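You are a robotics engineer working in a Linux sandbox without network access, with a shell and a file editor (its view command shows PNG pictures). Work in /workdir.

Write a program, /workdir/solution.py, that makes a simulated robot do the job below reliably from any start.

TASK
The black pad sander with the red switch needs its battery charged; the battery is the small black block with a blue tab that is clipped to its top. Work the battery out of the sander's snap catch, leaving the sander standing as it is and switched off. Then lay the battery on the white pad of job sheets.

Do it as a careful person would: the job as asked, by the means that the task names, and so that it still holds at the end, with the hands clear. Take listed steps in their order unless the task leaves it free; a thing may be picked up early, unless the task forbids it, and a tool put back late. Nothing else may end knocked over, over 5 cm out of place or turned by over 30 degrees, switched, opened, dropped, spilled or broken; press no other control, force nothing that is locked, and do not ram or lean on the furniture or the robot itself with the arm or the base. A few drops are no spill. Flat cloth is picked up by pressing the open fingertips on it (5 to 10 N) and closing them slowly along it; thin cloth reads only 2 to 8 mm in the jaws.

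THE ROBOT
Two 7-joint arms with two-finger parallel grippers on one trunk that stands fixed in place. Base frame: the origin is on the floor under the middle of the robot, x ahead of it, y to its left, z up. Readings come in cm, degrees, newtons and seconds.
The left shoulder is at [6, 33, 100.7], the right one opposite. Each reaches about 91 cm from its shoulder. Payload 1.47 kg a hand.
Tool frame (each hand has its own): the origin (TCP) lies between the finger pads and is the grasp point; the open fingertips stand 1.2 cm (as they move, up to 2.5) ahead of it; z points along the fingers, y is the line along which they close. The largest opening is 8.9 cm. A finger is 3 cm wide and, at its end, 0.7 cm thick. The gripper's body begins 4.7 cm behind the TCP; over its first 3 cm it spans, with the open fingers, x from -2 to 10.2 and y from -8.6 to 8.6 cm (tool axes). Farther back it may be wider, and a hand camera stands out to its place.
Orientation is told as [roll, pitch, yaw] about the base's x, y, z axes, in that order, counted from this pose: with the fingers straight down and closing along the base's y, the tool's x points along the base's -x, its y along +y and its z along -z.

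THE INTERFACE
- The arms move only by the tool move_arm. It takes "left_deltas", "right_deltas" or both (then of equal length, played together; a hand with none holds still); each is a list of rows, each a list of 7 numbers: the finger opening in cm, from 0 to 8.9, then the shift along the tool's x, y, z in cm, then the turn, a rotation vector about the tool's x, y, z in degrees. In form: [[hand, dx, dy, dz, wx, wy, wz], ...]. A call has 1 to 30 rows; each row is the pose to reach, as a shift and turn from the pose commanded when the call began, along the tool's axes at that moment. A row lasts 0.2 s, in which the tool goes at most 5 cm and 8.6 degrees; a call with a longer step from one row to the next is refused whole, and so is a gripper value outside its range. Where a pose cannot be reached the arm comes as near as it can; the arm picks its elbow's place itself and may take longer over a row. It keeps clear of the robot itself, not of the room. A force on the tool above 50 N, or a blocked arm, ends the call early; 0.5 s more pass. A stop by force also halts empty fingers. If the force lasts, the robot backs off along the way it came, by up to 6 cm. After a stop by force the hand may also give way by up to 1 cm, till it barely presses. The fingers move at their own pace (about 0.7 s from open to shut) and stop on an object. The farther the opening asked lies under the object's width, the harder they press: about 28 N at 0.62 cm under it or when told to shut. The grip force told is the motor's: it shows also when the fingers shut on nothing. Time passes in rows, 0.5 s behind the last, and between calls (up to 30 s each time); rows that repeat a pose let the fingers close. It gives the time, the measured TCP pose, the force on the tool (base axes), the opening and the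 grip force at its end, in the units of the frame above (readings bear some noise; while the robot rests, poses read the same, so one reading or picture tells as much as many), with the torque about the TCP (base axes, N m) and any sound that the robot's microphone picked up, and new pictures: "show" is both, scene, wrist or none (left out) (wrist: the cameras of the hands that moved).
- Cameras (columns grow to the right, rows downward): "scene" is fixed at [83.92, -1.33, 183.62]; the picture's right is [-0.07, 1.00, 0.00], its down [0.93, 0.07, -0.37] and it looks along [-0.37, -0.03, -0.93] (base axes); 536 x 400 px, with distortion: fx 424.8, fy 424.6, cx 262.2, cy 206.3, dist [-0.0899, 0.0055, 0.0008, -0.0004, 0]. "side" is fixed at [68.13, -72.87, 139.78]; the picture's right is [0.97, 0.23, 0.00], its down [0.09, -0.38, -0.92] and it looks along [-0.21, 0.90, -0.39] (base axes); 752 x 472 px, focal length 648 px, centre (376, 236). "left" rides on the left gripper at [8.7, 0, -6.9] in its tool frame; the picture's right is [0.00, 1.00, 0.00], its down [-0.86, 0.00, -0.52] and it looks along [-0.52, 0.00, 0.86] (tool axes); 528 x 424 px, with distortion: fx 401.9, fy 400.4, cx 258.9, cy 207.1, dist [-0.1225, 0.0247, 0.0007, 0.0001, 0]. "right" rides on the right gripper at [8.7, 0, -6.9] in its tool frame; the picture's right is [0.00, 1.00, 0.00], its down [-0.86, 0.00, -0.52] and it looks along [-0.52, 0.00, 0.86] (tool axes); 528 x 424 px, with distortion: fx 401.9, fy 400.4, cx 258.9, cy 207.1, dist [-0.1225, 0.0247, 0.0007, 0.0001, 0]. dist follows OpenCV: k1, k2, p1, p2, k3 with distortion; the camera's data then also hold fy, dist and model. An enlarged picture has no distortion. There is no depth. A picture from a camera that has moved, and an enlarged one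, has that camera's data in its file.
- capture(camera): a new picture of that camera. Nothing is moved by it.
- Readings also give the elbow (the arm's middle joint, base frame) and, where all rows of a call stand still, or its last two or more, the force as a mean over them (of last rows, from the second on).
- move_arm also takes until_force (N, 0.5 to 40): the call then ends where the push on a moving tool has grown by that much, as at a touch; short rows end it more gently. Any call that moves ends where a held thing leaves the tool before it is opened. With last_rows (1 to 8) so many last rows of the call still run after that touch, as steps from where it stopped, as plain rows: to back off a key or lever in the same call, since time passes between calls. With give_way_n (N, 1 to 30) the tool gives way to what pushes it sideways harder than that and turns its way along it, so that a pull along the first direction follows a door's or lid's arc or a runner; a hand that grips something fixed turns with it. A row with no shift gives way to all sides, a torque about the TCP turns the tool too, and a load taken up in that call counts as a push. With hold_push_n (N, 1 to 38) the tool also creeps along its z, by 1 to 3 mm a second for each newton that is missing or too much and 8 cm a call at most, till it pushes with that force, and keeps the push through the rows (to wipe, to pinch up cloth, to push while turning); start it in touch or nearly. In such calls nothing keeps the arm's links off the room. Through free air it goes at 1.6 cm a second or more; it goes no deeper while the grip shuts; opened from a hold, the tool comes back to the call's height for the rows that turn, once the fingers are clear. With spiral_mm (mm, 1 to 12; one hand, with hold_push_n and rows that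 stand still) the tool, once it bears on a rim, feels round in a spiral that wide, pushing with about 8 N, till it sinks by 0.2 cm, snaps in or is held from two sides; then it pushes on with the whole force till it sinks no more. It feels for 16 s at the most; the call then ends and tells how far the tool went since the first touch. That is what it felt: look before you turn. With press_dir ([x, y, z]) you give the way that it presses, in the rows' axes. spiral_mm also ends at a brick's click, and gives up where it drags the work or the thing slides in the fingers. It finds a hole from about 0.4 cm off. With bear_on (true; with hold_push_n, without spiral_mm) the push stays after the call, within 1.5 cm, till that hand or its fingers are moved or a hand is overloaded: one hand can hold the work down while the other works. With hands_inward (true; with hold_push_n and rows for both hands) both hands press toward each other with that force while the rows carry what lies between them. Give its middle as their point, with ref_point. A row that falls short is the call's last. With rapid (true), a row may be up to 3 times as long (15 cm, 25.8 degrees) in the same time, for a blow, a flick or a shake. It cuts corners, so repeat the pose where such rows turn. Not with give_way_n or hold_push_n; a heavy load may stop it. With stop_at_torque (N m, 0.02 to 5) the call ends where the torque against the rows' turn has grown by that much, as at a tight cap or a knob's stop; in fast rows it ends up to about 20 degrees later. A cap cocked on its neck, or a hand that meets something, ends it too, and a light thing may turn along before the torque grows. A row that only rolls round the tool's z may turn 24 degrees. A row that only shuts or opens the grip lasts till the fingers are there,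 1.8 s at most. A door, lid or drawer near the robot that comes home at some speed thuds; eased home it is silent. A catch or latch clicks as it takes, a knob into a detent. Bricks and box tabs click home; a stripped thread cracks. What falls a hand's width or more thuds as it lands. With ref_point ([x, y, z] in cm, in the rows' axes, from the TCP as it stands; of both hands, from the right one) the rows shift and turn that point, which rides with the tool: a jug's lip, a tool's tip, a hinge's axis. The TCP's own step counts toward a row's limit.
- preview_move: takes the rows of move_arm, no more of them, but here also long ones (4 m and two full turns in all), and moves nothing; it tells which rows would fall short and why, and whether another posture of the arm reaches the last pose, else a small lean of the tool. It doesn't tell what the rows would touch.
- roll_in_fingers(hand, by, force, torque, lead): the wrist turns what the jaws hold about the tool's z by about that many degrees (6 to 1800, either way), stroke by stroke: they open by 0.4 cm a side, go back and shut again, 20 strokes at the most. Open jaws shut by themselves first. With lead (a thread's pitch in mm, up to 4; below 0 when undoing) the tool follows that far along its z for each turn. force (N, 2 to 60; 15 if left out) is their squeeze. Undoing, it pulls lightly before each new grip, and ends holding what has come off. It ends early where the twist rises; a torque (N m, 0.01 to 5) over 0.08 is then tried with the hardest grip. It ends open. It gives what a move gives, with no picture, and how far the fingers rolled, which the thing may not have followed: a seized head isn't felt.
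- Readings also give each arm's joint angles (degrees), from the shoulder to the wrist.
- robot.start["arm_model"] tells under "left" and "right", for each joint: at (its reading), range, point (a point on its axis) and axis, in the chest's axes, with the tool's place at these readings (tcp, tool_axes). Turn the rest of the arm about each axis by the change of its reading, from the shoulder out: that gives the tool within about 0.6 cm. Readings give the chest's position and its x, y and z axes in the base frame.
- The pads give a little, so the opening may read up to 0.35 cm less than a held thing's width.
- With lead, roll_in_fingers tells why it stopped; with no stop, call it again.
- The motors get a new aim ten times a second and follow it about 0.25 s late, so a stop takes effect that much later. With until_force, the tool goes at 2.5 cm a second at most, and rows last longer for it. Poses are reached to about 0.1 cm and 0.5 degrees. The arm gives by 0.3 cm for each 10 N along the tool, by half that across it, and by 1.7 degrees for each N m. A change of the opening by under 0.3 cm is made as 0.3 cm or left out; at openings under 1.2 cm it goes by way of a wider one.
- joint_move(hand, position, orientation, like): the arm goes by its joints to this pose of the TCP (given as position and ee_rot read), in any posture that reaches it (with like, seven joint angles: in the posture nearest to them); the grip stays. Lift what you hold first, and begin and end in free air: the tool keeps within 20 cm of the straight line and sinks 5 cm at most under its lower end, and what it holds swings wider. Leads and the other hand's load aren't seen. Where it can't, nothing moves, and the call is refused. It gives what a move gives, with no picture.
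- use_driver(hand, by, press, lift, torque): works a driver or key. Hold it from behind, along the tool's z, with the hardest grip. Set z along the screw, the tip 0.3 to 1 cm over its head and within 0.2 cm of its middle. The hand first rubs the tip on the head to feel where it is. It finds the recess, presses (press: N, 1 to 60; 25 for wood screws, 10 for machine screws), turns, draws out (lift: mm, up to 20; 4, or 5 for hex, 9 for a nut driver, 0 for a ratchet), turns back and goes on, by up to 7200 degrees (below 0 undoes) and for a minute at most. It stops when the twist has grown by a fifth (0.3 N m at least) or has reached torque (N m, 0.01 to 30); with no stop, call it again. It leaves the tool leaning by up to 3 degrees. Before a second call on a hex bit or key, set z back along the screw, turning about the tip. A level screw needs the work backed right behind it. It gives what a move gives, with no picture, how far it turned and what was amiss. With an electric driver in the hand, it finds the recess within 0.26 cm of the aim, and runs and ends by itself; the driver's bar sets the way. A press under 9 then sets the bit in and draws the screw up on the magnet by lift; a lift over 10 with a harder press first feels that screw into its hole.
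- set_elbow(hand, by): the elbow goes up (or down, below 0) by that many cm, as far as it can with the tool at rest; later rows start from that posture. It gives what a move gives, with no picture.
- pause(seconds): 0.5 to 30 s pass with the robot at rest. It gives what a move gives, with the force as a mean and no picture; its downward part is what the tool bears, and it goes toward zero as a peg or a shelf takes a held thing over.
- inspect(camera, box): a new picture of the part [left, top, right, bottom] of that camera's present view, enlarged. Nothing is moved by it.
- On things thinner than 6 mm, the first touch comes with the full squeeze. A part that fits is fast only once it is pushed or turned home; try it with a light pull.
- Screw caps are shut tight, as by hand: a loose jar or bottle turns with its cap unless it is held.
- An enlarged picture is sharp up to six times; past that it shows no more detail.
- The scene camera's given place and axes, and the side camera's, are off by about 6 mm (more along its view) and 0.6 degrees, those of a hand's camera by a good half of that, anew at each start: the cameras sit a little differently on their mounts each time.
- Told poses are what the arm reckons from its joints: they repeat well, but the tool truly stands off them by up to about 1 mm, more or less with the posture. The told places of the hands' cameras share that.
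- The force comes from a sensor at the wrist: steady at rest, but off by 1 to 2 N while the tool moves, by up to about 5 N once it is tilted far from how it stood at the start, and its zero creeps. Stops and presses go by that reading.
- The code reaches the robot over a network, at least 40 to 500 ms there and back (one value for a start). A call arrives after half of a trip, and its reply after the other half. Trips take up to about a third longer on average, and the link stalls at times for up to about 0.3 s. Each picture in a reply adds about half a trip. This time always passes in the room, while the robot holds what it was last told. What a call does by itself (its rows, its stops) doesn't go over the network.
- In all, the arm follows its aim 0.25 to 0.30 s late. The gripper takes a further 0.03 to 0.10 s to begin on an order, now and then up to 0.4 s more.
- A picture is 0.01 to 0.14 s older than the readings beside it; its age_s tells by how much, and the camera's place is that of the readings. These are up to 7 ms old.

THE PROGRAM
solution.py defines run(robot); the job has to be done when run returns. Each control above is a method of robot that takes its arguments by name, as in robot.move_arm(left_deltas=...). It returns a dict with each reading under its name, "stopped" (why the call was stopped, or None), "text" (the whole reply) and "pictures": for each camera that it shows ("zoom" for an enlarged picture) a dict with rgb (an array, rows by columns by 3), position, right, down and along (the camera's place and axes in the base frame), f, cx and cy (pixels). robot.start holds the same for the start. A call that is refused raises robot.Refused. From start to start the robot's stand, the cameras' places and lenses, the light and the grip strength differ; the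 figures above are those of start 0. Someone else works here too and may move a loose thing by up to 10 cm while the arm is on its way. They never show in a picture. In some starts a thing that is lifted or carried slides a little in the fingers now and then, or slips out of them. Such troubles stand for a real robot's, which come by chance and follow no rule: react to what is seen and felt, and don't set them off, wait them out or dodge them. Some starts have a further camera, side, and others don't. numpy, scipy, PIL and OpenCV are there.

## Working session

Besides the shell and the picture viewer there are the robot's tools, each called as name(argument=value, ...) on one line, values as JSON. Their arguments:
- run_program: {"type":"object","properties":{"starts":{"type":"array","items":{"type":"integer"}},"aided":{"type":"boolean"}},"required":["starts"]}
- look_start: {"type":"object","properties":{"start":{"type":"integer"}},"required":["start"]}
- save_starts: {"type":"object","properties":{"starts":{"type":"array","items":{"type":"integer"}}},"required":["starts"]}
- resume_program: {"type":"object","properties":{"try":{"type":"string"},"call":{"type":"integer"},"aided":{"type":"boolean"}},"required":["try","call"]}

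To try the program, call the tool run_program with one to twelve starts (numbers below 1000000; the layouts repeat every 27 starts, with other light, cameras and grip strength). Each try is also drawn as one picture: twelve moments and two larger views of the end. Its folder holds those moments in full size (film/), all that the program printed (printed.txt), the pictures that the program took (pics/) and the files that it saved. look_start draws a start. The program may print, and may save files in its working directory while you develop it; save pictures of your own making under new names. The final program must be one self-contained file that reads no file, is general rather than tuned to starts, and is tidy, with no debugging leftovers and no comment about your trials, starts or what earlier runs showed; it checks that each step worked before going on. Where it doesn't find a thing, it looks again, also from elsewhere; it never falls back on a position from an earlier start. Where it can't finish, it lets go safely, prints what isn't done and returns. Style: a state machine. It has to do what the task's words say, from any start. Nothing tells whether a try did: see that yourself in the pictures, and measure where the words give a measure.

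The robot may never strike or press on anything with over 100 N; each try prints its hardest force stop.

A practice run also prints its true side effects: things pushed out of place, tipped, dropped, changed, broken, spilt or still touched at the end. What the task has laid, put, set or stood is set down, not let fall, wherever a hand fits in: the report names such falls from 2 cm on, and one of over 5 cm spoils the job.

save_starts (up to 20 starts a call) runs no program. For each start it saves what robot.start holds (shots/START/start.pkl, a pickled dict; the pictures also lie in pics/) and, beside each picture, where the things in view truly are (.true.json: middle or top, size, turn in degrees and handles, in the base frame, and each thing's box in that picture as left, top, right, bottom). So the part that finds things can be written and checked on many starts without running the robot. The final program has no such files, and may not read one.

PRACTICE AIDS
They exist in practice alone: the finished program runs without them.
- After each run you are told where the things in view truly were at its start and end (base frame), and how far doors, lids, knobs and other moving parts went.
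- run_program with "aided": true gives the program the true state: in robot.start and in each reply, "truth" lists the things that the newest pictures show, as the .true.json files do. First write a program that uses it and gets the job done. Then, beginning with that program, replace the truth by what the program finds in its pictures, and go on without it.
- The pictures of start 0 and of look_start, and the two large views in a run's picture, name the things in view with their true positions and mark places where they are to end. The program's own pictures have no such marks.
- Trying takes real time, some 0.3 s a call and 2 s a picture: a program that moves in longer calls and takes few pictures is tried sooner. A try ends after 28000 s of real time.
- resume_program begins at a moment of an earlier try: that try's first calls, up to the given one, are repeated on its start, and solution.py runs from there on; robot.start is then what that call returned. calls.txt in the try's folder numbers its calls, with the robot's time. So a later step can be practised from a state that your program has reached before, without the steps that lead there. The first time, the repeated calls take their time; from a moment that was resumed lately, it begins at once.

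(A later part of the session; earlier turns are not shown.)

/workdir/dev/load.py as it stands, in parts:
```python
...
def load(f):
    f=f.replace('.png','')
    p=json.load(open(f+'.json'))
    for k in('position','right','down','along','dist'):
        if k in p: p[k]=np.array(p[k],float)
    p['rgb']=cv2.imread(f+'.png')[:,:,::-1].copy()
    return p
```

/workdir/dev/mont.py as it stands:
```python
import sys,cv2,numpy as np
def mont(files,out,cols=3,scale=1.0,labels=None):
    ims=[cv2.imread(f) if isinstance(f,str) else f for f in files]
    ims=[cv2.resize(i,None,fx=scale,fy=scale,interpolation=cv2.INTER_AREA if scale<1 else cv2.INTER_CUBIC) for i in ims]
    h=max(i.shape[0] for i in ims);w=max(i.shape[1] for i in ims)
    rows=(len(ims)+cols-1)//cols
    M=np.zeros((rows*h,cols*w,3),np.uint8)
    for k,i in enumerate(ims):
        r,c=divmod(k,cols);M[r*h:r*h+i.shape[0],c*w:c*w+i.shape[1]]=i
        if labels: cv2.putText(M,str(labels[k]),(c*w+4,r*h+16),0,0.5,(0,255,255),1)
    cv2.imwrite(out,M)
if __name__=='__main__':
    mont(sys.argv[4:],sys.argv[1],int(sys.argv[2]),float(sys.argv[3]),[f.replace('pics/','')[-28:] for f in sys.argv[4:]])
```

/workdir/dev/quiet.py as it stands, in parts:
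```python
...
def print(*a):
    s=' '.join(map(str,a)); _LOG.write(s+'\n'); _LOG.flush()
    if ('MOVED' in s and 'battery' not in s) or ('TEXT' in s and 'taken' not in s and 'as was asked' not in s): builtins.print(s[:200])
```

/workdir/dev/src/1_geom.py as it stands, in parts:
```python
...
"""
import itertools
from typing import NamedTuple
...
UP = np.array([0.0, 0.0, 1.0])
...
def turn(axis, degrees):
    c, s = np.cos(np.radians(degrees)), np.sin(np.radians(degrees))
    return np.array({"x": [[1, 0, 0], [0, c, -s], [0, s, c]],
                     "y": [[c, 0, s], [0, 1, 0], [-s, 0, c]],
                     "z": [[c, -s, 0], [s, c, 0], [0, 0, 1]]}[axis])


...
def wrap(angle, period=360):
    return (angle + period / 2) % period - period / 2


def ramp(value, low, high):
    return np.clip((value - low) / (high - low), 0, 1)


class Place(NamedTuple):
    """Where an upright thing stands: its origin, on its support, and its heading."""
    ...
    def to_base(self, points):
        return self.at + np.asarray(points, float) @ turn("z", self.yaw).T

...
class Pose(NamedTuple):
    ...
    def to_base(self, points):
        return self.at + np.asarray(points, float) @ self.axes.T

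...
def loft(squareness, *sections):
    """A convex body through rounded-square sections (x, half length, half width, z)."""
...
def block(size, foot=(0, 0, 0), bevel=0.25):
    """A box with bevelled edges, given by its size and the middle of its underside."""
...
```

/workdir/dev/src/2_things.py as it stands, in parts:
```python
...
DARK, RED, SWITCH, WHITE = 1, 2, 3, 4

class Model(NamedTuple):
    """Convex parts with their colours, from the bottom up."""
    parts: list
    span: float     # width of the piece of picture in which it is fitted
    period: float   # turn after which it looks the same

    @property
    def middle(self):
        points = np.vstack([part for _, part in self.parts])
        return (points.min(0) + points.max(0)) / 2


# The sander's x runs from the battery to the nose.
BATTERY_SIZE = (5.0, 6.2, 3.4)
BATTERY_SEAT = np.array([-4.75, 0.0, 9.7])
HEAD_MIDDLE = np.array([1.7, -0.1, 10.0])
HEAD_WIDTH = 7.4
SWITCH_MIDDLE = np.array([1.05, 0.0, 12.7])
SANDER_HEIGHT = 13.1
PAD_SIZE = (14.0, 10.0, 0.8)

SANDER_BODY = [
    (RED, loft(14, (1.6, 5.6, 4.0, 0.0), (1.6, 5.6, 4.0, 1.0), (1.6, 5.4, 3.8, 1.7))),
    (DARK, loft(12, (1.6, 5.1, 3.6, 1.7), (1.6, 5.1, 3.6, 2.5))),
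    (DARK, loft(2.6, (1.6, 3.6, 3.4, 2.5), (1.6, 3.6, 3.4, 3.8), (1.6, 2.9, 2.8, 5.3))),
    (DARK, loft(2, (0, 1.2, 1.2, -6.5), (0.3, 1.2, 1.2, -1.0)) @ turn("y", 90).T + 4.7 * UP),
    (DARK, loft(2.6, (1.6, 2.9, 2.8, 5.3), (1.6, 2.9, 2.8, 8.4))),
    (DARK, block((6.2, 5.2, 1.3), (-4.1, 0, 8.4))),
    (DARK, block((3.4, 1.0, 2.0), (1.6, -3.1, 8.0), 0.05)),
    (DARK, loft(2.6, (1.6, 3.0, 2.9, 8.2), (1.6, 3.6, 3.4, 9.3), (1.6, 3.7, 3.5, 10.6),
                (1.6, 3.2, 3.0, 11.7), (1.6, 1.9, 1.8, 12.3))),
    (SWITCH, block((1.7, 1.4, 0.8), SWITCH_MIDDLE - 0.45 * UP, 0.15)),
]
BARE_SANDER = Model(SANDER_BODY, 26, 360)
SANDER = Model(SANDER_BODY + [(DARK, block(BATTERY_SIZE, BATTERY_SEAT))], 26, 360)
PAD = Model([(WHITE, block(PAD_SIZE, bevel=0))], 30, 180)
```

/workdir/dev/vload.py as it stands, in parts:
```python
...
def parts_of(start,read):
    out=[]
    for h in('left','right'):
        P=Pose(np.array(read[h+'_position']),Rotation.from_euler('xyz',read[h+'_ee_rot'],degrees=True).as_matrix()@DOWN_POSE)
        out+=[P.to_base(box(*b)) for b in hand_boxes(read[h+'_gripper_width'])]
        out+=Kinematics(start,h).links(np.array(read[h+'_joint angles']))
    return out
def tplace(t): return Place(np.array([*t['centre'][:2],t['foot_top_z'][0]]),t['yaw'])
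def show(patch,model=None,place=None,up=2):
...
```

View /workdir/dev/m1.png

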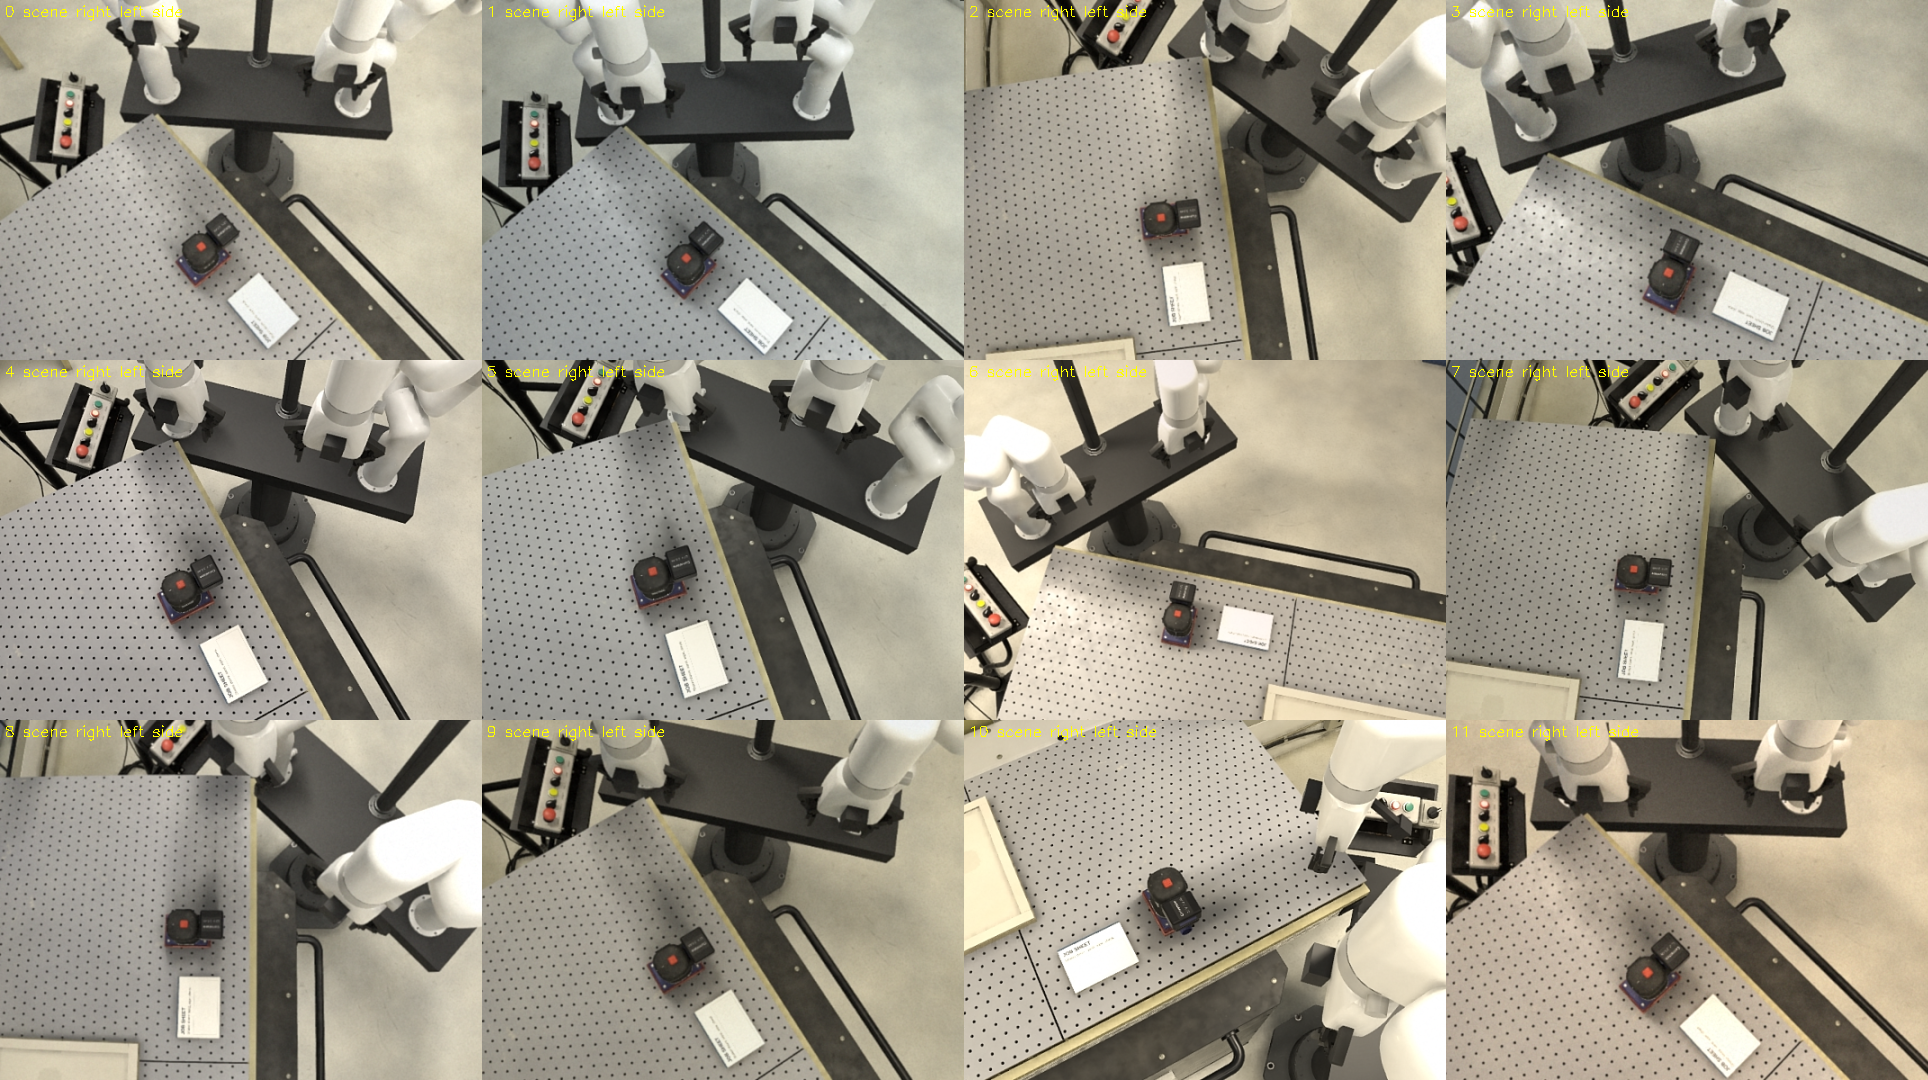

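```bash
cd /workdir && python3 - <<'E'
import re
s=open('dev/src/2_things.py').read()
a=s.index('class Model'); 
new='''class Model(NamedTuple):
    """Convex parts with their colours, in the order in which they are drawn."""
    parts: list
    size: np.ndarray
    period: float  # the turn after which it looks the same

    @property
    def middle(self):
        return self.size[2] / 2 * UP

    def placed(self, place):
        return [place.to_base(part) for _, part in self.parts]


def plain_model(colour, size, bevel):
    return Model([(colour, block(size, bevel=bevel))], np.array(size), 180)


# The sander's x runs from the battery to the nose.
SANDER_SIZE = np.array([14.4, 8.0, 13.1])
HEAD_MIDDLE = np.array([1.7, -0.1, 10.0])
HEAD_WIDTH = 7.3
SWITCH_MIDDLE = np.array([1.05, 0.0, 12.7])
SWITCH_WIDTH = 1.6
BATTERY_SEAT = np.array([-4.75, 0.0, 9.7])
BATTERY_SIZE = np.array([5.0, 6.2, 3.4])

SANDER_BODY = [
    (RED, loft(14, (1.6, 5.6, 4.0, 0.0), (1.6, 5.6, 4.0, 1.0), (1.6, 5.4, 3.8, 1.7))),
    (DARK, loft(12, (1.6, 5.1, 3.6, 1.7), (1.6, 5.1, 3.6, 2.5))),
    (DARK, loft(2.6, (1.6, 3.6, 3.4, 2.5), (1.6, 3.6, 3.4, 3.8), (1.6, 2.9, 2.8, 5.3))),
    (DARK, loft(2, (0, 1.2, 1.2, -6.5), (0.3, 1.2, 1.2, -1.0)) @ turn("y", 90).T + 4.7 * UP),
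    (DARK, loft(2.6, (1.6, 2.9, 2.8, 5.3), (1.6, 2.9, 2.8, 8.4))),
    (DARK, block((6.2, 5.2, 1.3), (-4.1, 0, 8.4))),
    (DARK, block((3.4, 1.0, 2.0), (1.6, -3.1, 8.0), 0.05)),
    (DARK, loft(2.6, (1.6, 3.0, 2.9, 8.2), (1.6, 3.6, 3.4, 9.3), (1.6, 3.7, 3.5, 10.6),
                (1.6, 3.2, 3.0, 11.7), (1.6, 1.9, 1.8, 12.3))),
]
SANDER_SWITCH = (SWITCH, block((1.7, 1.4, 0.8), SWITCH_MIDDLE - 0.45 * UP, 0.15))
SEATED_BATTERY = (DARK, block(BATTERY_SIZE, BATTERY_SEAT))

SANDER = Model([*SANDER_BODY, SEATED_BATTERY, SANDER_SWITCH], SANDER_SIZE, 360)
BARE_SANDER = Model([*SANDER_BODY, SANDER_SWITCH], SANDER_SIZE, 360)
PAD = plain_model(WHITE, (14.0, 10.0, 0.8), 0)
LOOSE_BATTERIES = [plain_model(DARK, np.roll(BATTERY_SIZE, side), 0.25) for side in range(3)]


'''
open('dev/src/2_things.py','w').write(s[:a]+new)
E
cat > dev/src/3_vision.py <<'E'
# ---------------------------------------------------------------- vision

def fill_outline(canvas, eye, projection, points, value):
    """Paint a convex body as a pinhole camera at the eye sees it."""
    local = (points - eye) @ projection.T
    pixels = np.clip(local[:, :2] / np.maximum(local[:, 2:], 0.5), -3e3, 3e3)
    outline = cv2.convexHull(np.round(pixels * 16).astype(np.int32))
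    cv2.fillConvexPoly(canvas, outline, value, shift=4)


def redness(rgb):
    return (rgb[..., 0] - rgb[..., 1:].max(-1)) / (rgb[..., 0] + 0.15)


class View:
    """A picture without distortion or colour cast, and how deep one can see in it."""

    def __init__(self, picture, robot_parts):
        self.eye = np.array(picture["position"], float)
        self.focal = picture["f"]
        lens = np.array([[self.focal, 0, picture["cx"]],
                         [0, picture.get("fy", self.focal), picture["cy"]], [0, 0, 1]])
        self.projection = lens @ np.array([picture[key] for key in ("right", "down", "along")])
        rgb = np.asarray(picture["rgb"], np.float32)
        grey = rgb.mean(2)
        light = np.median(rgb[grey >= np.percentile(grey, 60)], axis=0)
        self.rgb = cv2.undistort(rgb / np.maximum(light, 1), lens,
                                 np.array(picture.get("dist", np.zeros(5)), float))
        self.free_depth = np.full(grey.shape, 1e3, np.float32)
        self.free_depth = self.behind(robot_parts).free_depth

    def behind(self, parts):
        """The same view, with what these convex parts hide left out."""
        view = copy.copy(self)
        view.free_depth = self.free_depth.copy()
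        for part in parts:
            depth = ((part - self.eye) @ self.projection[2]).min()
            if depth > 0.5:
                cover = np.full_like(self.free_depth, 1e3)
                fill_outline(cover, self.eye, self.projection, part, float(depth))
                np.minimum(view.free_depth, cover, out=view.free_depth)
        return view

    def point(self, pixel, depth):
        return self.eye + depth * np.linalg.solve(self.projection, [*pixel, 1.0])


class Patch:
    """A view redrawn on the level square round a point, with the evidence for each colour."""

    def __init__(self, view, point, span, scale):
        size = round(span * scale)
        self.eye, self.scale = view.eye, scale
        x, y, z = point - view.eye
        self.projection = np.array([[-z * scale, 0, x * scale - size / 2],
                                    [0, -z * scale, y * scale - size / 2], [0, 0, -1]])
        steps = (np.arange(size) - size / 2) / scale
        self.points = point + np.dstack([*np.meshgrid(steps, steps), np.zeros((size, size))])
        local = (self.points - view.eye) @ view.projection.T
        depth = local[..., 2]
        pixels = (local[..., :2] / np.maximum(depth, 0.5)[..., None]).astype(np.float32)
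        blur = 0.4 * view.focal / scale / np.linalg.norm(point - view.eye)
        source = cv2.GaussianBlur(view.rgb, (0, 0), float(np.clip(blur, 0.5, 5)))
        self.rgb = cv2.remap(source, pixels, None, cv2.INTER_LINEAR,
                             borderMode=cv2.BORDER_REPLICATE)
        free_depth = cv2.remap(view.free_depth, pixels, None, cv2.INTER_NEAREST)
        self.valid = (depth > 2) & (free_depth > depth + 10) & (z < -1)
        self.shares = self.colour_shares()
        weights = np.array([0, 1, 1, 4, 1], np.float32)[:, None, None]
        self.evidence = (2 * self.shares - 1) * weights * self.valid
        self.index = np.arange(size * size).reshape(size, size)

    def colour_shares(self):
        """For each colour and pixel, from 0 to 1, judged against the bench's brightness."""
        grey = self.rgb[..., :2].mean(2)
        known = grey[self.valid] if self.valid.any() else np.ones(1)
        bench = max(np.median(known[known >= 0.5 * np.percentile(known, 90)]), 0.05)
        paper = max(np.percentile(known, 96), 1.1 * bench)
        reds = redness(self.rgb / bench)
        red = ramp(reds, 0.12, 0.28)
        switch = ramp(reds, 0.2, 0.4) * ramp(self.rgb[..., 0] / bench, 0.35, 0.65)
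        dark = (1 - ramp(grey / bench, 0.4, 0.65)) * (1 - red)
        white = ramp((grey - bench) / (paper - bench), 0.35, 0.7) * (1 - red)
        return np.stack([np.zeros_like(red), dark, red, switch, white])

    def draw(self, model, place):
        labels = np.zeros(self.valid.shape, np.uint8)
        for (colour, _), part in zip(model.parts, model.placed(place)):
            fill_outline(labels, self.eye, self.projection, part, colour)
        return labels

    def pick(self, layers, labels):
        return layers.take(labels.astype(np.intp) * labels.size + self.index)

    def score(self, model, place):
        return self.pick(self.evidence, self.draw(model, place)).sum()

    def judge(self, model, place):
        """How well the outline is filled and its rim clear, and how much of the rim is seen."""
        labels = self.draw(model, place)
        inside = (labels > 0) & self.valid
        gap = cv2.distanceTransform((labels == 0).astype(np.uint8), cv2.DIST_L2, 3) / self.scale
        rim = (gap > 0.3) & (gap < 1.5)
        if not inside.any() or not self.valid[rim].any():
            return 0.0, 0.0
        colour = np.bincount(labels[inside]).argmax()
        filled = self.pick(self.shares, labels)[inside].mean()
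        clear = 1 - self.shares[colour][rim & self.valid].mean()
        return filled * clear, self.valid[rim].mean()


class Sighting(NamedTuple):
    model: Model
    place: Place
    eye: np.ndarray
    match: float
    seen: float

    @property
    def convincing(self):
        return self.match > 0.6 and self.seen > 0.35

    @property
    def weight(self):
        """The inverse covariance of the place: it is less sure along the line of sight."""
        sight = self.place.to_base(self.model.middle) - self.eye
        distance = np.linalg.norm(sight)
        along = np.outer(sight, sight) / distance ** 2
        across_error, along_error = np.hypot((0.2, 0.4), (0.006 * distance, 0.03 * distance))
        return self.seen * ((np.eye(3) - along) / across_error ** 2 + along / along_error ** 2)


def climb(patch, model, place, directions, steps):
    """Pattern search for the best place: shifts along the directions, and turns."""
    moves = [(direction, 0.0) for direction in directions] + [(np.zeros(3), 8.0)]
    best = patch.score(model, place)
    for step in steps:
        for _ in range(12):
            before = best
            for (shift, angle), amount in itertools.product(moves, (step, -step)):
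                trial = Place(place.at + amount * shift, place.yaw + amount * angle)
                score = patch.score(model, trial)
                if score > best:
                    best, place = score, trial
            if best == before:
                break
    return place


def fit(view, model, guesses, free_height=False):
    """Fit a model to a view, beginning with the best of some guesses close together."""
    for scale, steps in ((3, (1.0, 0.5)), (8, (0.5, 0.25, 0.12, 0.06))):
        middle = guesses[0].to_base(model.middle)
        patch = Patch(view, middle, 20 + model.size[0], scale)
        directions = list(np.eye(3)[:2])
        if free_height:
            directions.append((middle - view.eye) / 12)
        first = max(guesses, key=lambda guess: patch.score(model, guess))
        guesses = [climb(patch, model, first, directions, steps)]
    return Sighting(model, guesses[0], view.eye, *patch.judge(model, guesses[0]))


def switch_guesses(view):
    """For each red spot on a dark ground, the places of a sander that has it as its switch."""
    red = (redness(view.rgb) > 0.3) & (view.rgb[..., 0] > 0.3)
    dark = view.rgb[..., 1] < 0.4
    _, _, stats, centres = cv2.connectedComponentsWithStats(red.astype(np.uint8))
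    rows, columns = np.indices(red.shape)
    spots = []
    for area, centre in zip(stats[1:, cv2.CC_STAT_AREA], centres[1:]):
        depth = view.focal * SWITCH_WIDTH / np.sqrt(area)
        if 8 < depth < 200:
            radius = np.hypot(columns - centre[0], rows - centre[1]) / np.sqrt(area)
            ring = (radius > 0.9) & (radius < 1.6)
            spots.append((dark[ring].mean() * red[radius < 0.5].mean(), centre, depth))
    for _, centre, depth in sorted(spots, key=lambda spot: -spot[0])[:3]:
        yield [Place(view.point(centre, depth * factor) - turn("z", yaw) @ SWITCH_MIDDLE, yaw)
               for factor in (1.0, 0.8, 0.9, 1.1, 1.25) for yaw in range(0, 360, 15)]


def blob_guesses(view, model, near):
    """For each blob of the model's colour and size on the level round a point, its places."""
    patch = Patch(view, near + model.middle, 100, 2)
    sign = 1 if model.parts[0][0] == WHITE else -1
    grey = np.log(np.maximum(patch.rgb[..., :2].mean(2), 0.2)) * patch.valid
    valid = patch.valid.astype(np.float32)
    sigma = 0.3 * model.size[1] * patch.scale
    inner, outer = (cv2.GaussianBlur(grey, (0, 0), s) / (cv2.GaussianBlur(valid, (0, 0), s) + 1e-3)
                    for s in (sigma, 2 * sigma))
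    contrast = sign * (inner - outer) * valid
    peaks = (contrast >= cv2.dilate(contrast, np.ones((15, 15)))) & (contrast > 0.02)
    for point in patch.points[peaks][np.argsort(-contrast[peaks])[:6]]:
        yield [Place(point - model.middle, yaw) for yaw in range(0, 180, 15)]


def best_of(sightings):
    good = [sighting for sighting in sightings if sighting and sighting.convincing]
    return max(good, key=lambda s: s.match + 0.2 * s.seen, default=None)


def fuse(sightings):
    """One sighting from those of several views that agree with each other."""
    def agree(a, b):
        gap = a.place.at - b.place.at
        spread = np.linalg.inv(a.weight) + np.linalg.inv(b.weight)
        return (gap @ np.linalg.solve(spread, gap) < 25
                and abs(wrap(a.place.yaw - b.place.yaw, a.model.period)) < 15)

    sightings = [sighting for sighting in sightings if sighting]
    if not sightings:
        return None
    groups = [[b for b in sightings if b.model is a.model and agree(a, b)] for a in sightings]
    group = max(groups, key=lambda g: sum(s.match * s.seen for s in g))
    first = group[0]
    at = np.linalg.solve(sum(s.weight for s in group), sum(s.weight @ s.place.at for s in group))
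    turns = [wrap(s.place.yaw - first.place.yaw, first.model.period) for s in group]
    yaw = first.place.yaw + np.average(turns, weights=[np.trace(s.weight) for s in group])
    return first._replace(place=Place(at, wrap(yaw)))


def find_sander(views, model, last=None):
    def guesses(view):
        return [*switch_guesses(view), *([[last]] if last else [])]

    return fuse([best_of(fit(view, model, group, free_height=True) for group in guesses(view))
                 for view in views])


def find_lying(views, models, near):
    """Find a thing that lies at the level of the given point."""
    return fuse([best_of(fit(view, model, group) for group in blob_guesses(view, models[0], near)
                         for model in models) for view in views])


E
sed -i 's/^import itertools/import copy\nimport itertools/' dev/src/1_geom.py
cat > dev/v2.py <<'E'
from vload import *
from multiprocessing import Pool
cv2.setNumThreads(1)
def one(n):
    s=pickle.load(open(f'/workdir/shots/{n}/start.pkl','rb'))
    T={t['name']:t for t in json.load(open(sorted(glob.glob(f'/workdir/shots/{n}/pics/*scene.true.json'))[0]))['things']} if 0 else None
    tj=json.load(open(sorted(glob.glob(f'/workdir/shots/{n}/pics/*scene*.true.json'))[0]))
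    tj=tj if isinstance(tj,list) else [v for v in tj.values() if isinstance(v,list)][0]
    T={t['name']:t for t in tj}
    P=tplace(T['pad sander']); D=tplace(T['pad of job sheets']); parts=parts_of(s,s); out=[]
    t=time.time(); views={c:View(p,parts) for c,p in s['pictures'].items()}
    for c,v in views.items():
        ss=[fit(v,SANDER,g,True) for g in switch_guesses(v)]
        b=best_of(ss)
        out.append(f"  {c:6s}"+(f"{b.place.at-P.at} {wrap(b.place.yaw-P.yaw):.1f} m{b.match:.2f} s{b.seen:.2f}" if b else ' -')+' | '+' '.join(f"{x.match:.2f}/{x.seen:.2f}" for x in ss if x is not b))
        vv=v.behind(SANDER.placed(P))
        ss=[fit(vv,PAD,g) for g in blob_guesses(vv,PAD,P.at)]
        b=best_of(ss)
        out[-1]=out[-1].ljust(85)+(f"PAD {(b.place.at-D.at)[:2]} {wrap(b.place.yaw-D.yaw,180):.1f} m{b.match:.2f} s{b.seen:.2f}" if b else ' -')+' | '+' '.join(f"{x.match:.2f}/{x.seen:.2f}" for x in ss if x is not b and x.match>.4)
    f=find_sander(views.values(),SANDER)
    return f"{n} fused {f and f.place.at-P.at} {f and round(wrap(f.place.yaw-P.yaw),1)} t{time.time()-t:.1f}\n"+'\n'.join(out)
with Pool(2) as p:
    for r in p.imap(one,range(int(sys.argv[1]),int(sys.argv[2]))): print(r)
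E
cd dev && python3 v2.py 0 27
```

```text
0 fused [0.14 0.08 0.12] 0.6 t2.5
  scene [-0.38  0.11 -0.69] -1.0 m0.82 s1.00 | 0.37/1.00                              - | 0.45/1.00 0.42/0.20
  right [ 0.71  0.08 -0.34] 2.0 m0.86 s0.81 | 0.46/1.00 0.43/0.94                     - | 0.47/0.58
  left   - | 0.00/0.00                                                               PAD [-0.17  0.52] 0.0 m0.84 s1.00 | 
  side  [ 0.31  1.31 -0.55] 0.0 m0.76 s1.00 | 0.55/1.00 0.14/0.79                    PAD [-0.24  0.95] -2.0 m0.85 s0.82 | 
1 fused [-0.16 -0.18  0.17] 1.0 t2.3
  scene [0.06 0.12 0.17] 0.0 m0.82 s1.00 | 0.37/1.00                                  - | 0.44/1.00
  right [ 0.28 -0.18 -0.27] 2.0 m0.82 s0.69 | 0.23/1.00 0.13/1.00                    PAD [-44.58  -5.64] 9.0 m0.92 s0.36 | 0.53/0.03 0.67/0.37 0.42/0.36
  left  [-0.34 -0.37  0.26] 1.4 m0.80 s0.61 |                                        PAD [ 0.04 -0.26] 1.0 m0.82 s0.99 | 0.74/0.17
  side  [-0.35  0.68 -0.13] 0.0 m0.81 s0.97 | 0.10/0.82                               - | 0.43/1.00
2 fused [-0.16 -0.01  0.11] 0.9 t2.4
  scene [-0.57  0.33 -1.29] -0.5 m0.78 s1.00 | 0.36/1.00                             PAD [-0.82  0.57] 2.0 m0.90 s1.00 | 0.51/0.14 0.75/0.17
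  right [ 0.7  -0.16 -0.35] 1.5 m0.90 s1.00 | 0.90/1.00                              PAD [ 0.3  -0.36] 5.0 m0.87 s0.52 | 0.69/0.44 0.87/0.52
  left  [ 13.67  -4.91 -16.67] -84.0 m0.66 s0.91 | 0.58/0.91                         PAD [26.3  -2.86] 0.0 m0.99 s0.42 | 0.84/1.00 0.53/0.56
  side  [-0.58  1.44 -0.93] 1.0 m0.89 s0.96 | 0.24/0.53 0.56/1.00                     - | 0.45/0.68 0.57/0.99 0.52/0.71 0.57/0.98
3 fused [-0.5  -0.26  0.67] 2.0 t2.0
  scene [-1.31  0.16 -1.81] 2.0 m0.74 s1.00 | 0.41/0.80                               - | 0.51/1.00 0.74/0.19 0.47/1.00
  right [ 1.32 -0.16 -0.68] 2.0 m0.89 s1.00 | 0.67/1.00                               - | 0.44/0.35 0.42/0.30 0.58/0.33
  left   - | 0.00/0.00                                                               PAD [-0.3  0.2] 0.0 m0.82 s1.00 | 0.59/0.32 0.51/0.55 0.69/0.15
  side   - | 0.33/0.51 0.47/0.46 0.00/0.62                                           PAD [-46.06   9.88] 5.0 m0.67 s0.54 | 0.47/1.00
4 fused [ 0.34  0.34 -0.76] 1.3 t2.2
  scene [ 0.11  0.   -2.09] 0.5 m0.73 s1.00 | 0.34/1.00                               - | 0.43/1.00 0.45/1.00
  right [ 0.26  0.37 -0.67] 1.7 m0.85 s0.76 | 0.85/0.75 0.71/1.00                     - | 0.66/0.34 0.89/0.12 0.83/0.33 0.45/0.04 0.56/0.55
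  left   - |                                                                         PAD [ 0.86 -0.07] 0.0 m0.87 s1.00 | 0.48/0.47 0.57/0.07
  side  [ 0.44 -4.92  0.74] 106.5 m0.67 s0.98 | 0.27/0.35 0.00/0.00                  PAD [-1.7  0.3] 0.0 m0.76 s0.87 | 0.60/0.33
5 fused [ 0.21 -0.12  0.03] 2.0 t2.4
  scene [ 0.44 -0.43 -0.27] 0.0 m0.83 s1.00 | 0.35/1.00                               - | 0.49/1.00 0.53/1.00 0.48/0.19 0.64/0.14
  right [ 0.7   0.08 -0.29] 3.0 m0.82 s0.83 | 0.24/1.00 0.48/1.00                    PAD [-38.3    1.03] 0.5 m0.72 s0.36 | 0.70/0.34 0.69/0.27 0.54/0.16
  left  [-0.02 -0.23 -0.24] 2.0 m0.76 s0.62 |                                        PAD [0.05 0.01] 0.0 m0.84 s1.00 | 0.71/0.15 0.48/0.19
  side  [ 0.01  0.63 -0.17] 1.5 m0.73 s0.98 | 0.09/0.71 0.26/0.48                    PAD [0.18 0.7 ] 6.0 m0.80 s0.99 | 0.57/0.78 0.62/1.00
6 fused [-0.58 -0.06 -0.13] 1.7 t2.0
  scene [-0.53 -0.43 -1.18] 1.0 m0.74 s1.00 | 0.42/0.84                               - | 0.50/0.99 0.55/1.00
  right  - | 0.19/1.00                                                               PAD [-46.8   -5.86] 11.5 m0.88 s0.44 | 0.73/0.34 0.70/0.38 0.70/0.44
  left   - |                                                                         PAD [ 0.02 -0.06] -1.0 m0.83 s1.00 | 0.72/0.18
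  side  [ 0.29  1.39 -0.48] 2.5 m0.87 s1.00 | 0.03/1.00 0.00/1.00                    PAD [-2.36 -2.11] 6.0 m0.76 s0.42 | 0.74/0.34 0.68/0.33
7 fused [ 0.01 -0.45 -0.21] 1.2 t1.7
  scene [-0.14 -0.02 -0.74] -1.0 m0.78 s1.00 | 0.31/1.00                              - | 0.53/0.18 0.53/0.18 0.43/1.00
  right [ 1.28 -0.63 -1.16] 2.0 m0.89 s1.00 | 0.89/1.00                               - | 0.44/0.35 0.58/0.43 0.42/0.33
  left   - |                                                                         PAD [ 0.05 -0.45] 1.5 m0.82 s0.83 | 0.45/0.27 0.64/0.25
  side  [-0.28  1.05 -1.04] 1.5 m0.83 s0.99 | 0.45/0.44                              PAD [-33.46  -6.06] 53.8 m0.61 s1.00 | 0.53/1.00 0.60/1.00
8 fused [-0.43  0.11  0.1 ] 1.1 t2.0
  scene [-0.49 -0.25 -0.17] -1.0 m0.77 s1.00 | 0.41/0.87                             PAD [-0.51 -0.3 ] 0.0 m0.90 s1.00 | 0.59/0.23 0.88/0.17 0.55/0.93 0.44/1.00
  right [ 0.45  0.44 -0.94] 2.5 m0.81 s0.83 | 0.78/0.86                              PAD [-38.83   1.2 ] 1.0 m0.66 s0.38 | 0.66/0.37 0.51/0.26 0.98/0.30
  left   - |                                                                         PAD [ 0.67 -0.43] 0.0 m0.85 s1.00 | 0.44/0.06 0.88/0.07 0.44/0.22
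  side  [-0.34  1.66 -0.32] 0.0 m0.78 s1.00 | 0.30/1.00 0.51/1.00                    PAD [-0.57  2.2 ] 0.0 m0.85 s0.83 | 0.64/1.00 0.49/0.22 0.61/1.00
9 fused [ 0.27 -0.2  -0.56] 1.5 t2.2
  scene [ 0.65 -0.84 -0.67] -1.0 m0.78 s1.00 | 0.33/1.00                             PAD [ 0.8  -0.58] 0.0 m0.90 s1.00 | 0.46/1.00 0.47/1.00
  right [ 2.97  0.96 -2.82] 0.0 m0.80 s0.78 | 0.78/0.43 0.79/0.68                     - | 0.84/0.33 0.57/0.39 0.53/0.17 0.51/0.51
  left   - | 0.00/0.00                                                               PAD [ 0.55 -0.2 ] 0.0 m0.86 s1.00 | 0.84/0.03
  side  [-0.07  0.26 -0.49] 5.1 m0.72 s1.00 | 0.51/0.11 0.00/0.00                    PAD [-0.82 -0.7 ] 0.5 m0.76 s0.85 | 0.65/0.32 0.58/0.25 0.66/1.00 0.52/1.00
10 fused [-0.04 -0.19  0.2 ] -0.3 t2.2
  scene [ 0.28 -0.88  0.86] -1.0 m0.77 s1.00 |                                       PAD [ 0.86 -1.3 ] 0.1 m0.90 s1.00 | 0.48/0.46 0.51/0.17 0.97/0.11 0.81/0.23
  right [ 0.64  0.4  -0.7 ] 0.0 m0.83 s0.74 | 0.82/0.75                               - | 0.73/0.30 0.67/0.24 0.54/0.25 0.57/0.37
  left   - |                                                                         PAD [ 0.3  -0.86] 0.0 m0.83 s1.00 | 0.71/0.15 0.49/0.19
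  side   - | 0.06/1.00 0.07/1.00 0.04/1.00                                            - | 0.58/0.42 0.92/0.33 0.47/0.55
11 fused [ 0.21  0.65 -0.63] -0.4 t2.2
  scene [ 0.54  0.45 -0.95] 0.5 m0.79 s1.00 | 0.36/0.84                               - | 0.44/1.00
  right [ 2.63  1.23 -2.61] -1.7 m0.78 s0.81 | 0.82/0.55                              - | 0.92/0.34 0.64/0.07 0.55/0.42 0.64/0.15
  left   - | 0.00/0.00                                                               PAD [-0.57 -0.08] -1.5 m0.80 s1.00 | 0.73/0.06
  side  [-0.23  1.06 -0.48] 1.0 m0.79 s0.99 | 0.75/1.00 0.31/0.46                    PAD [-0.89  0.68] -1.0 m0.86 s0.77 | 0.59/1.00 0.53/1.00
12 fused [ 0.04 -0.12  0.56] 0.6 t2.2
  scene [ 0.32  0.48 -1.47] 0.0 m0.78 s1.00 |                                        PAD [0.36 0.33] 0.0 m0.88 s1.00 | 0.49/0.18
  right [ 1.06 -0.23 -0.23] 0.6 m0.81 s0.78 | 0.79/0.77 0.81/0.78                    PAD [-38.32   0.58] -0.0 m0.62 s0.42 | 0.87/0.34 0.58/0.28 0.48/0.25
  left   - | 0.13/0.34                                                               PAD [ 1.3  -0.61] -1.0 m0.86 s0.97 | 0.63/0.13 0.58/0.15
  side  [-0.21  1.7  -0.4 ] 1.0 m0.72 s1.00 | 0.26/1.00 0.27/1.00                    PAD [-0.95  1.64] -1.0 m0.88 s0.68 | 0.63/1.00 0.47/1.00 0.88/0.68
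13 fused [ 0.08 -0.03 -0.15] 1.3 t1.8
  scene [ 0.53 -0.87 -0.58] 0.0 m0.81 s1.00 | 0.31/0.88                              PAD [-50.45  40.3 ] -51.0 m0.77 s0.43 | 0.58/0.33 0.57/1.00 0.56/1.00
  right [-0.17  0.32 -0.31] 2.5 m0.84 s0.46 | 0.46/1.00                               - | 0.92/0.33 0.66/0.13 0.74/0.21 0.52/0.20 0.54/0.66
  left   - |                                                                         PAD [ 0.8 -0.7] -3.5 m0.87 s0.97 | 
  side  [-0.17  0.89 -0.55] 1.0 m0.74 s0.99 | 0.00/0.00 0.33/0.35                    PAD [-0.08 -0.08] 5.0 m0.80 s0.93 | 0.72/0.40 0.53/0.94
14 fused [ 0.46 -0.25  0.33] 1.5 t1.8
  scene [ 0.39 -1.06 -1.1 ] -0.5 m0.86 s1.00 | 0.31/1.00                              - | 0.51/1.00 0.44/0.80 0.60/0.16
  right [ 0.36 -0.28  0.6 ] 2.0 m0.80 s0.84 | 0.75/0.80 0.77/0.89                     - | 0.70/0.33 0.71/0.08 0.71/0.33 0.50/0.17
  left   - |                                                                         PAD [-0.82 -0.05] 0.0 m0.83 s1.00 | 0.53/0.14 0.66/0.06
  side  [ 1.56  1.87 -0.94] 3.0 m0.87 s1.00 |                                         - | 0.93/0.25 0.50/0.34 0.61/0.25 0.93/0.18
15 fused [ 0.96 -0.11 -0.23] 0.0 t2.1
  scene [ 0.97 -0.28 -0.72] 0.0 m0.72 s1.00 | 0.55/0.56                              PAD [0.92 0.05] 0.0 m0.90 s1.00 | 0.70/0.19 0.43/1.00 0.49/0.79
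  right [ 1.15 -0.05 -0.37] 0.0 m0.90 s1.00 | 0.86/1.00                               - | 0.47/0.42 0.68/0.31 0.48/0.29 0.43/0.97
  left   - |                                                                         PAD [ 0.17 -0.07] -4.0 m0.84 s0.91 | 0.55/0.46 0.71/0.24 0.49/0.20
  side   - | 0.00/0.00 0.19/0.67 0.05/0.58                                            - | 0.59/0.43 0.87/0.27 0.87/0.27 0.49/0.35 0.49/0.52
16 fused [-0.23 -0.31  0.33] 0.8 t2.3
  scene [-0.93 -0.37  0.49] 0.0 m0.78 s1.00 |                                        PAD [-1.07 -0.24] 2.0 m0.90 s1.00 | 0.74/0.37 0.59/0.49
  right [ 0.66 -0.1  -0.22] 2.0 m0.79 s0.57 | 0.56/1.00 0.54/0.95                     - | 0.81/0.30 0.57/0.25 0.48/0.21 0.47/0.95
  left   - |                                                                         PAD [ 0.11 -0.55] 1.0 m0.84 s1.00 | 0.43/0.22 0.98/0.32 0.61/0.06
  side  [ 0.13  1.8  -0.81] 0.0 m0.83 s1.00 | 0.22/1.00 0.16/0.83                     - | 0.62/0.28 0.42/1.00
17 fused [ 0.3  -0.19 -0.26] -0.3 t2.7
  scene [ 0.89 -0.86 -1.14] -1.0 m0.84 s1.00 | 0.32/0.82 0.47/1.00                    - | 0.51/0.30 0.54/0.10 0.50/1.00 0.51/0.37 0.51/0.36
  right [ 2.56  0.38 -2.23] -1.4 m0.73 s0.89 | 0.28/1.00 0.18/1.00                    - | 0.93/0.34 0.54/0.04 0.70/0.25 0.57/0.16 0.59/0.48
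  left   - |                                                                         PAD [0.05 0.42] -2.0 m0.81 s1.00 | 0.85/0.05 0.56/0.18
  side  [ 0.04  1.04 -0.21] 2.0 m0.78 s1.00 | 0.00/0.30 0.00/0.00                    PAD [-0.95  0.86] 0.5 m0.89 s0.56 | 0.61/0.55 0.52/1.00 0.59/0.66 0.89/0.56
18 fused [-0.4  -0.1   0.87] 1.0 t2.5
  scene [-0.53 -0.99 -0.3 ] 0.0 m0.83 s1.00 | 0.34/1.00                               - | 0.43/1.00 0.46/0.89 0.62/0.12 0.60/0.31 0.51/0.51
  right [0.27 0.3  0.3 ] 1.0 m0.83 s0.88 | 0.83/0.88                                 PAD [-36.45   3.95] 0.0 m0.66 s0.38 | 0.72/0.35 0.50/0.35 0.42/0.19
  left   - | 0.52/0.62                                                               PAD [-0.2 -0.3] 0.0 m0.82 s1.00 | 0.84/0.10 0.57/0.16
  side  [-0.26  2.43 -0.09] 2.0 m0.76 s1.00 | 0.19/1.00 0.07/1.00                    PAD [-0.95  2.95] -0.0 m0.85 s0.65 | 0.54/0.30 0.46/1.00 0.58/0.37
19 fused [-0.12  0.62 -0.18] 1.7 t2.2
  scene [-0.49  1.16 -0.74] 1.0 m0.79 s1.00 |                                        PAD [-0.69  1.32] 3.0 m0.88 s1.00 | 0.42/0.95 0.55/0.64 0.88/0.25
  right [0.02 0.33 0.07] 2.6 m0.82 s0.72 | 0.61/1.00 0.61/1.00                        - | 0.72/0.30 0.58/0.21 0.52/0.24 0.43/0.22
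  left   - |                                                                         PAD [ 0.3 -0.3] 0.0 m0.81 s1.00 | 0.66/0.33 0.82/0.12
  side  [-0.06  1.39 -0.79] 1.0 m0.74 s1.00 | 0.35/1.00 0.19/0.56                    PAD [-2.01  2.2 ] -90.0 m0.65 s0.56 | 0.58/0.61 0.47/0.53 0.45/1.00
20 fused [ 0.01  0.01 -0.21] 0.7 t2.2
  scene [-0.52 -0.04 -0.85] 0.0 m0.79 s1.00 | 0.37/1.00                              PAD [-0.76 -0.05] 2.0 m0.89 s1.00 | 0.51/1.00 0.56/0.48
  right [ 0.09 -0.22 -0.72] 1.5 m0.77 s0.81 | 0.52/1.00                              PAD [26.3  -4.68] -90.0 m0.99 s0.45 | 0.71/0.33 0.41/0.29 0.53/0.41 0.62/0.43
  left  [-0.07  0.98  0.92] 0.0 m0.62 s0.49 |                                        PAD [0.93 0.7 ] 0.0 m0.86 s1.00 | 0.89/0.03 0.45/0.26 0.58/0.14
  side  [ -0.54 -29.18  10.29] 74.0 m0.67 s0.82 | 0.12/1.00 0.15/0.91                PAD [-0.1   1.58] -9.2 m0.81 s0.81 | 0.53/0.34 0.47/1.00 0.42/0.63
21 fused [-0.2   0.56 -0.03] 0.6 t2.1
  scene [-0.23  0.78 -1.57] 0.0 m0.75 s1.00 | 0.38/1.00                              PAD [-0.32  0.76] 0.0 m0.87 s1.00 | 0.43/0.94 0.75/0.15
  right [ 0.09  0.38 -0.23] 1.0 m0.75 s0.79 | 0.36/1.00 0.62/1.00                    PAD [-38.88   1.46] -0.4 m0.72 s0.36 | 0.70/0.34 0.61/0.37 0.45/0.09 0.51/0.16
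  left   - | 0.00/0.00                                                               PAD [ 0.54 -0.42] 2.0 m0.85 s0.94 | 0.64/0.15 0.60/0.12
  side  [-0.38  1.55 -0.46] 0.5 m0.75 s1.00 | 0.29/0.61                               - | 
22 fused [-0.07  0.14  0.02] 1.5 t1.6
  scene [-0.29 -0.37 -1.35] 0.0 m0.82 s1.00 | 0.39/0.61                               - | 0.78/0.15 0.53/0.86
  right [ 0.26  0.32 -0.09] 2.5 m0.82 s0.76 | 0.73/0.87                               - | 0.72/0.30 0.60/0.29 0.52/0.18
  left   - |                                                                         PAD [-0.2  0.7] 0.0 m0.82 s1.00 | 0.75/0.10 0.59/0.12
  side  [-0.34  1.5  -0.96] 1.0 m0.79 s0.99 | 0.00/0.00                               - | 0.59/1.00 0.48/1.00
23 fused [-0.34 -0.04  0.1 ] 0.4 t1.9
  scene [-1.02  1.05 -0.84] -0.5 m0.82 s1.00 | 0.41/0.75                              - | 0.53/1.00 0.59/0.13 0.50/0.63
  right [ 0.89 -0.19 -1.14] 1.0 m0.73 s0.96 | 0.73/0.95 0.39/1.00                    PAD [26.8  -2.24] -0.5 m0.98 s0.45 | 0.46/0.30 0.59/0.40 0.49/0.33 0.53/0.25
  left   - |                                                                         PAD [-0.32 -0.36] 0.0 m0.81 s1.00 | 0.80/0.10
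  side  [ 1.37  1.15 -0.48] 0.0 m0.85 s1.00 | 0.00/0.00 0.00/1.00                    PAD [-57.83   4.76] 33.0 m0.72 s0.65 | 1.00/0.24 0.64/0.48
24 fused [ 0.08  0.2  -0.94] 1.1 t2.3
  scene [-0.54  0.42 -0.11] 0.5 m0.76 s1.00 |                                        PAD [-0.45  0.57] 2.0 m0.88 s1.00 | 0.84/0.12 0.73/0.22 0.42/0.65
  right [ 0.97  0.33 -1.59] 1.3 m0.82 s1.00 | 0.83/0.86 0.82/0.84                     - | 0.73/0.30 0.59/0.14 0.43/0.49 0.47/0.17
  left   - | 0.53/0.09 0.36/0.62                                                     PAD [-0.64  0.32] 2.0 m0.80 s1.00 | 0.55/0.14 0.62/0.12
  side  [ 0.22 -9.71  2.57] 92.0 m0.79 s0.87 | 0.28/0.36 0.00/0.00                   PAD [-1.07 -1.18] 2.0 m0.74 s0.85 | 0.65/0.09 0.68/0.18
25 fused [0.19 0.16 0.36] 2.3 t1.8
  scene [ 0.67  0.12 -1.07] 0.0 m0.77 s1.00 |                                         - | 0.52/1.00
  right [ 0.73  0.19 -0.58] 1.0 m0.84 s0.79 | 0.17/1.00 0.84/0.79                    PAD [-8.9   3.44] 0.0 m0.61 s0.39 | 0.71/0.32 0.43/0.09 0.51/0.29
  left   - |                                                                         PAD [ 0.61 -0.05] 0.0 m0.85 s0.98 | 0.46/0.23 0.56/0.15
  side  [-0.16  0.77  0.77] 5.9 m0.69 s1.00 | 0.00/0.00 0.29/0.42                    PAD [0.05 2.83] 2.0 m0.84 s1.00 | 0.65/0.66 0.83/1.00
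26 fused [-0.39 -0.14  0.04] 0.8 t3.1
  scene [-0.67 -0.04 -0.54] 0.0 m0.84 s1.00 | 0.26/0.90                              PAD [-0.45  0.2 ] 0.1 m0.89 s1.00 | 0.74/0.37 0.62/0.39 0.56/0.53
  right [ 1.06  0.12 -0.63] 1.0 m0.79 s0.69 | 0.39/1.00 0.41/0.84                     - | 0.73/0.32 0.58/0.28 0.54/0.25
  left   - | 0.37/1.00 0.18/1.00                                                     PAD [-0.33  0.2 ] 0.0 m0.84 s1.00 | 0.66/0.04 0.53/0.15 0.62/0.13
  side  [-0.64  0.73 -0.72] 1.0 m0.76 s1.00 | 0.26/0.53 0.37/1.00                     - | 0.55/1.00 0.54/0.59
```

```bash
cd /workdir/dev && cat >> vload.py <<'E'
def shot(n):
    s=pickle.load(open(f'/workdir/shots/{n}/start.pkl','rb')); T={}
    for f in glob.glob(f'/workdir/shots/{n}/pics/*.true.json'):
        tj=json.load(open(f)); tj=tj if isinstance(tj,list) else [v for v in tj.values() if isinstance(v,list)][0]
        T.update({t['name']:t for t in tj})
    return s,T
E
cat > v3.py <<'E'
from vload import *
ims=[];lab=[]
for n,c in((0,'scene'),(1,'scene'),(3,'scene'),(6,'scene'),(2,'left'),(1,'right'),(20,'right'),(2,'side')):
    s,T=shot(n); P=tplace(T['pad sander']); D=tplace(T['pad of job sheets'])
    v=View(s['pictures'][c],parts_of(s,s)).behind(SANDER.placed(P))
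    ss=[fit(v,PAD,g) for g in blob_guesses(v,PAD,P.at)]
    b=best_of(ss) or fit(v,PAD,[D])
    pa=Patch(v,b.place.at,34,8)
    ims+=[show(pa,PAD,b.place,1),cv2.cvtColor((pa.shares[4]*255).astype(np.uint8),cv2.COLOR_GRAY2BGR)]; lab+=[f'{n}{c} {b.match:.2f}','']
    print(n,c,[tuple(g[0].at[:2]-D.at[:2]) for g in blob_guesses(v,PAD,P.at)][:3])
mont(ims,'m1.png',6,1,lab)
E
python3 v3.py | cut -c1-200
```

```text
0 scene [(np.float64(-61.8), np.float64(-31.3)), (np.float64(-42.8), np.float64(-19.3)), (np.float64(-58.8), np.float64(23.2))]
1 scene [(np.float64(-39.7), np.float64(7.3)), (np.float64(-55.7), np.float64(20.3)), (np.float64(-61.7), np.float64(-49.199999999999996))]
3 scene [(np.float64(-61.8), np.float64(35.7)), (np.float64(-44.8), np.float64(4.7)), (np.float64(-61.8), np.float64(20.2))]
6 scene [(np.float64(-61.8), np.float64(-51.3)), (np.float64(-44.8), np.float64(3.7)), (np.float64(-44.8), np.float64(-46.3))]
2 left [(np.float64(-44.2), np.float64(7.7)), (np.float64(-45.2), np.float64(-11.8)), (np.float64(24.299999999999997), np.float64(-4.3))]
1 right [(np.float64(-43.7), np.float64(-3.7)), (np.float64(-8.700000000000003), np.float64(10.3)), (np.float64(-19.200000000000003), np.float64(-5.2))]
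20 right [(np.float64(-43.7), np.float64(-3.8)), (np.float64(25.299999999999997), np.float64(-3.8)), (np.float64(-17.200000000000003), np.float64(-3.3))]
2 side [(np.float64(-61.7), np.float64(-12.8)), (np.float64(-60.7), np.float64(-27.3)), (np.float64(-28.700000000000003), np.float64(-6.3))]
```

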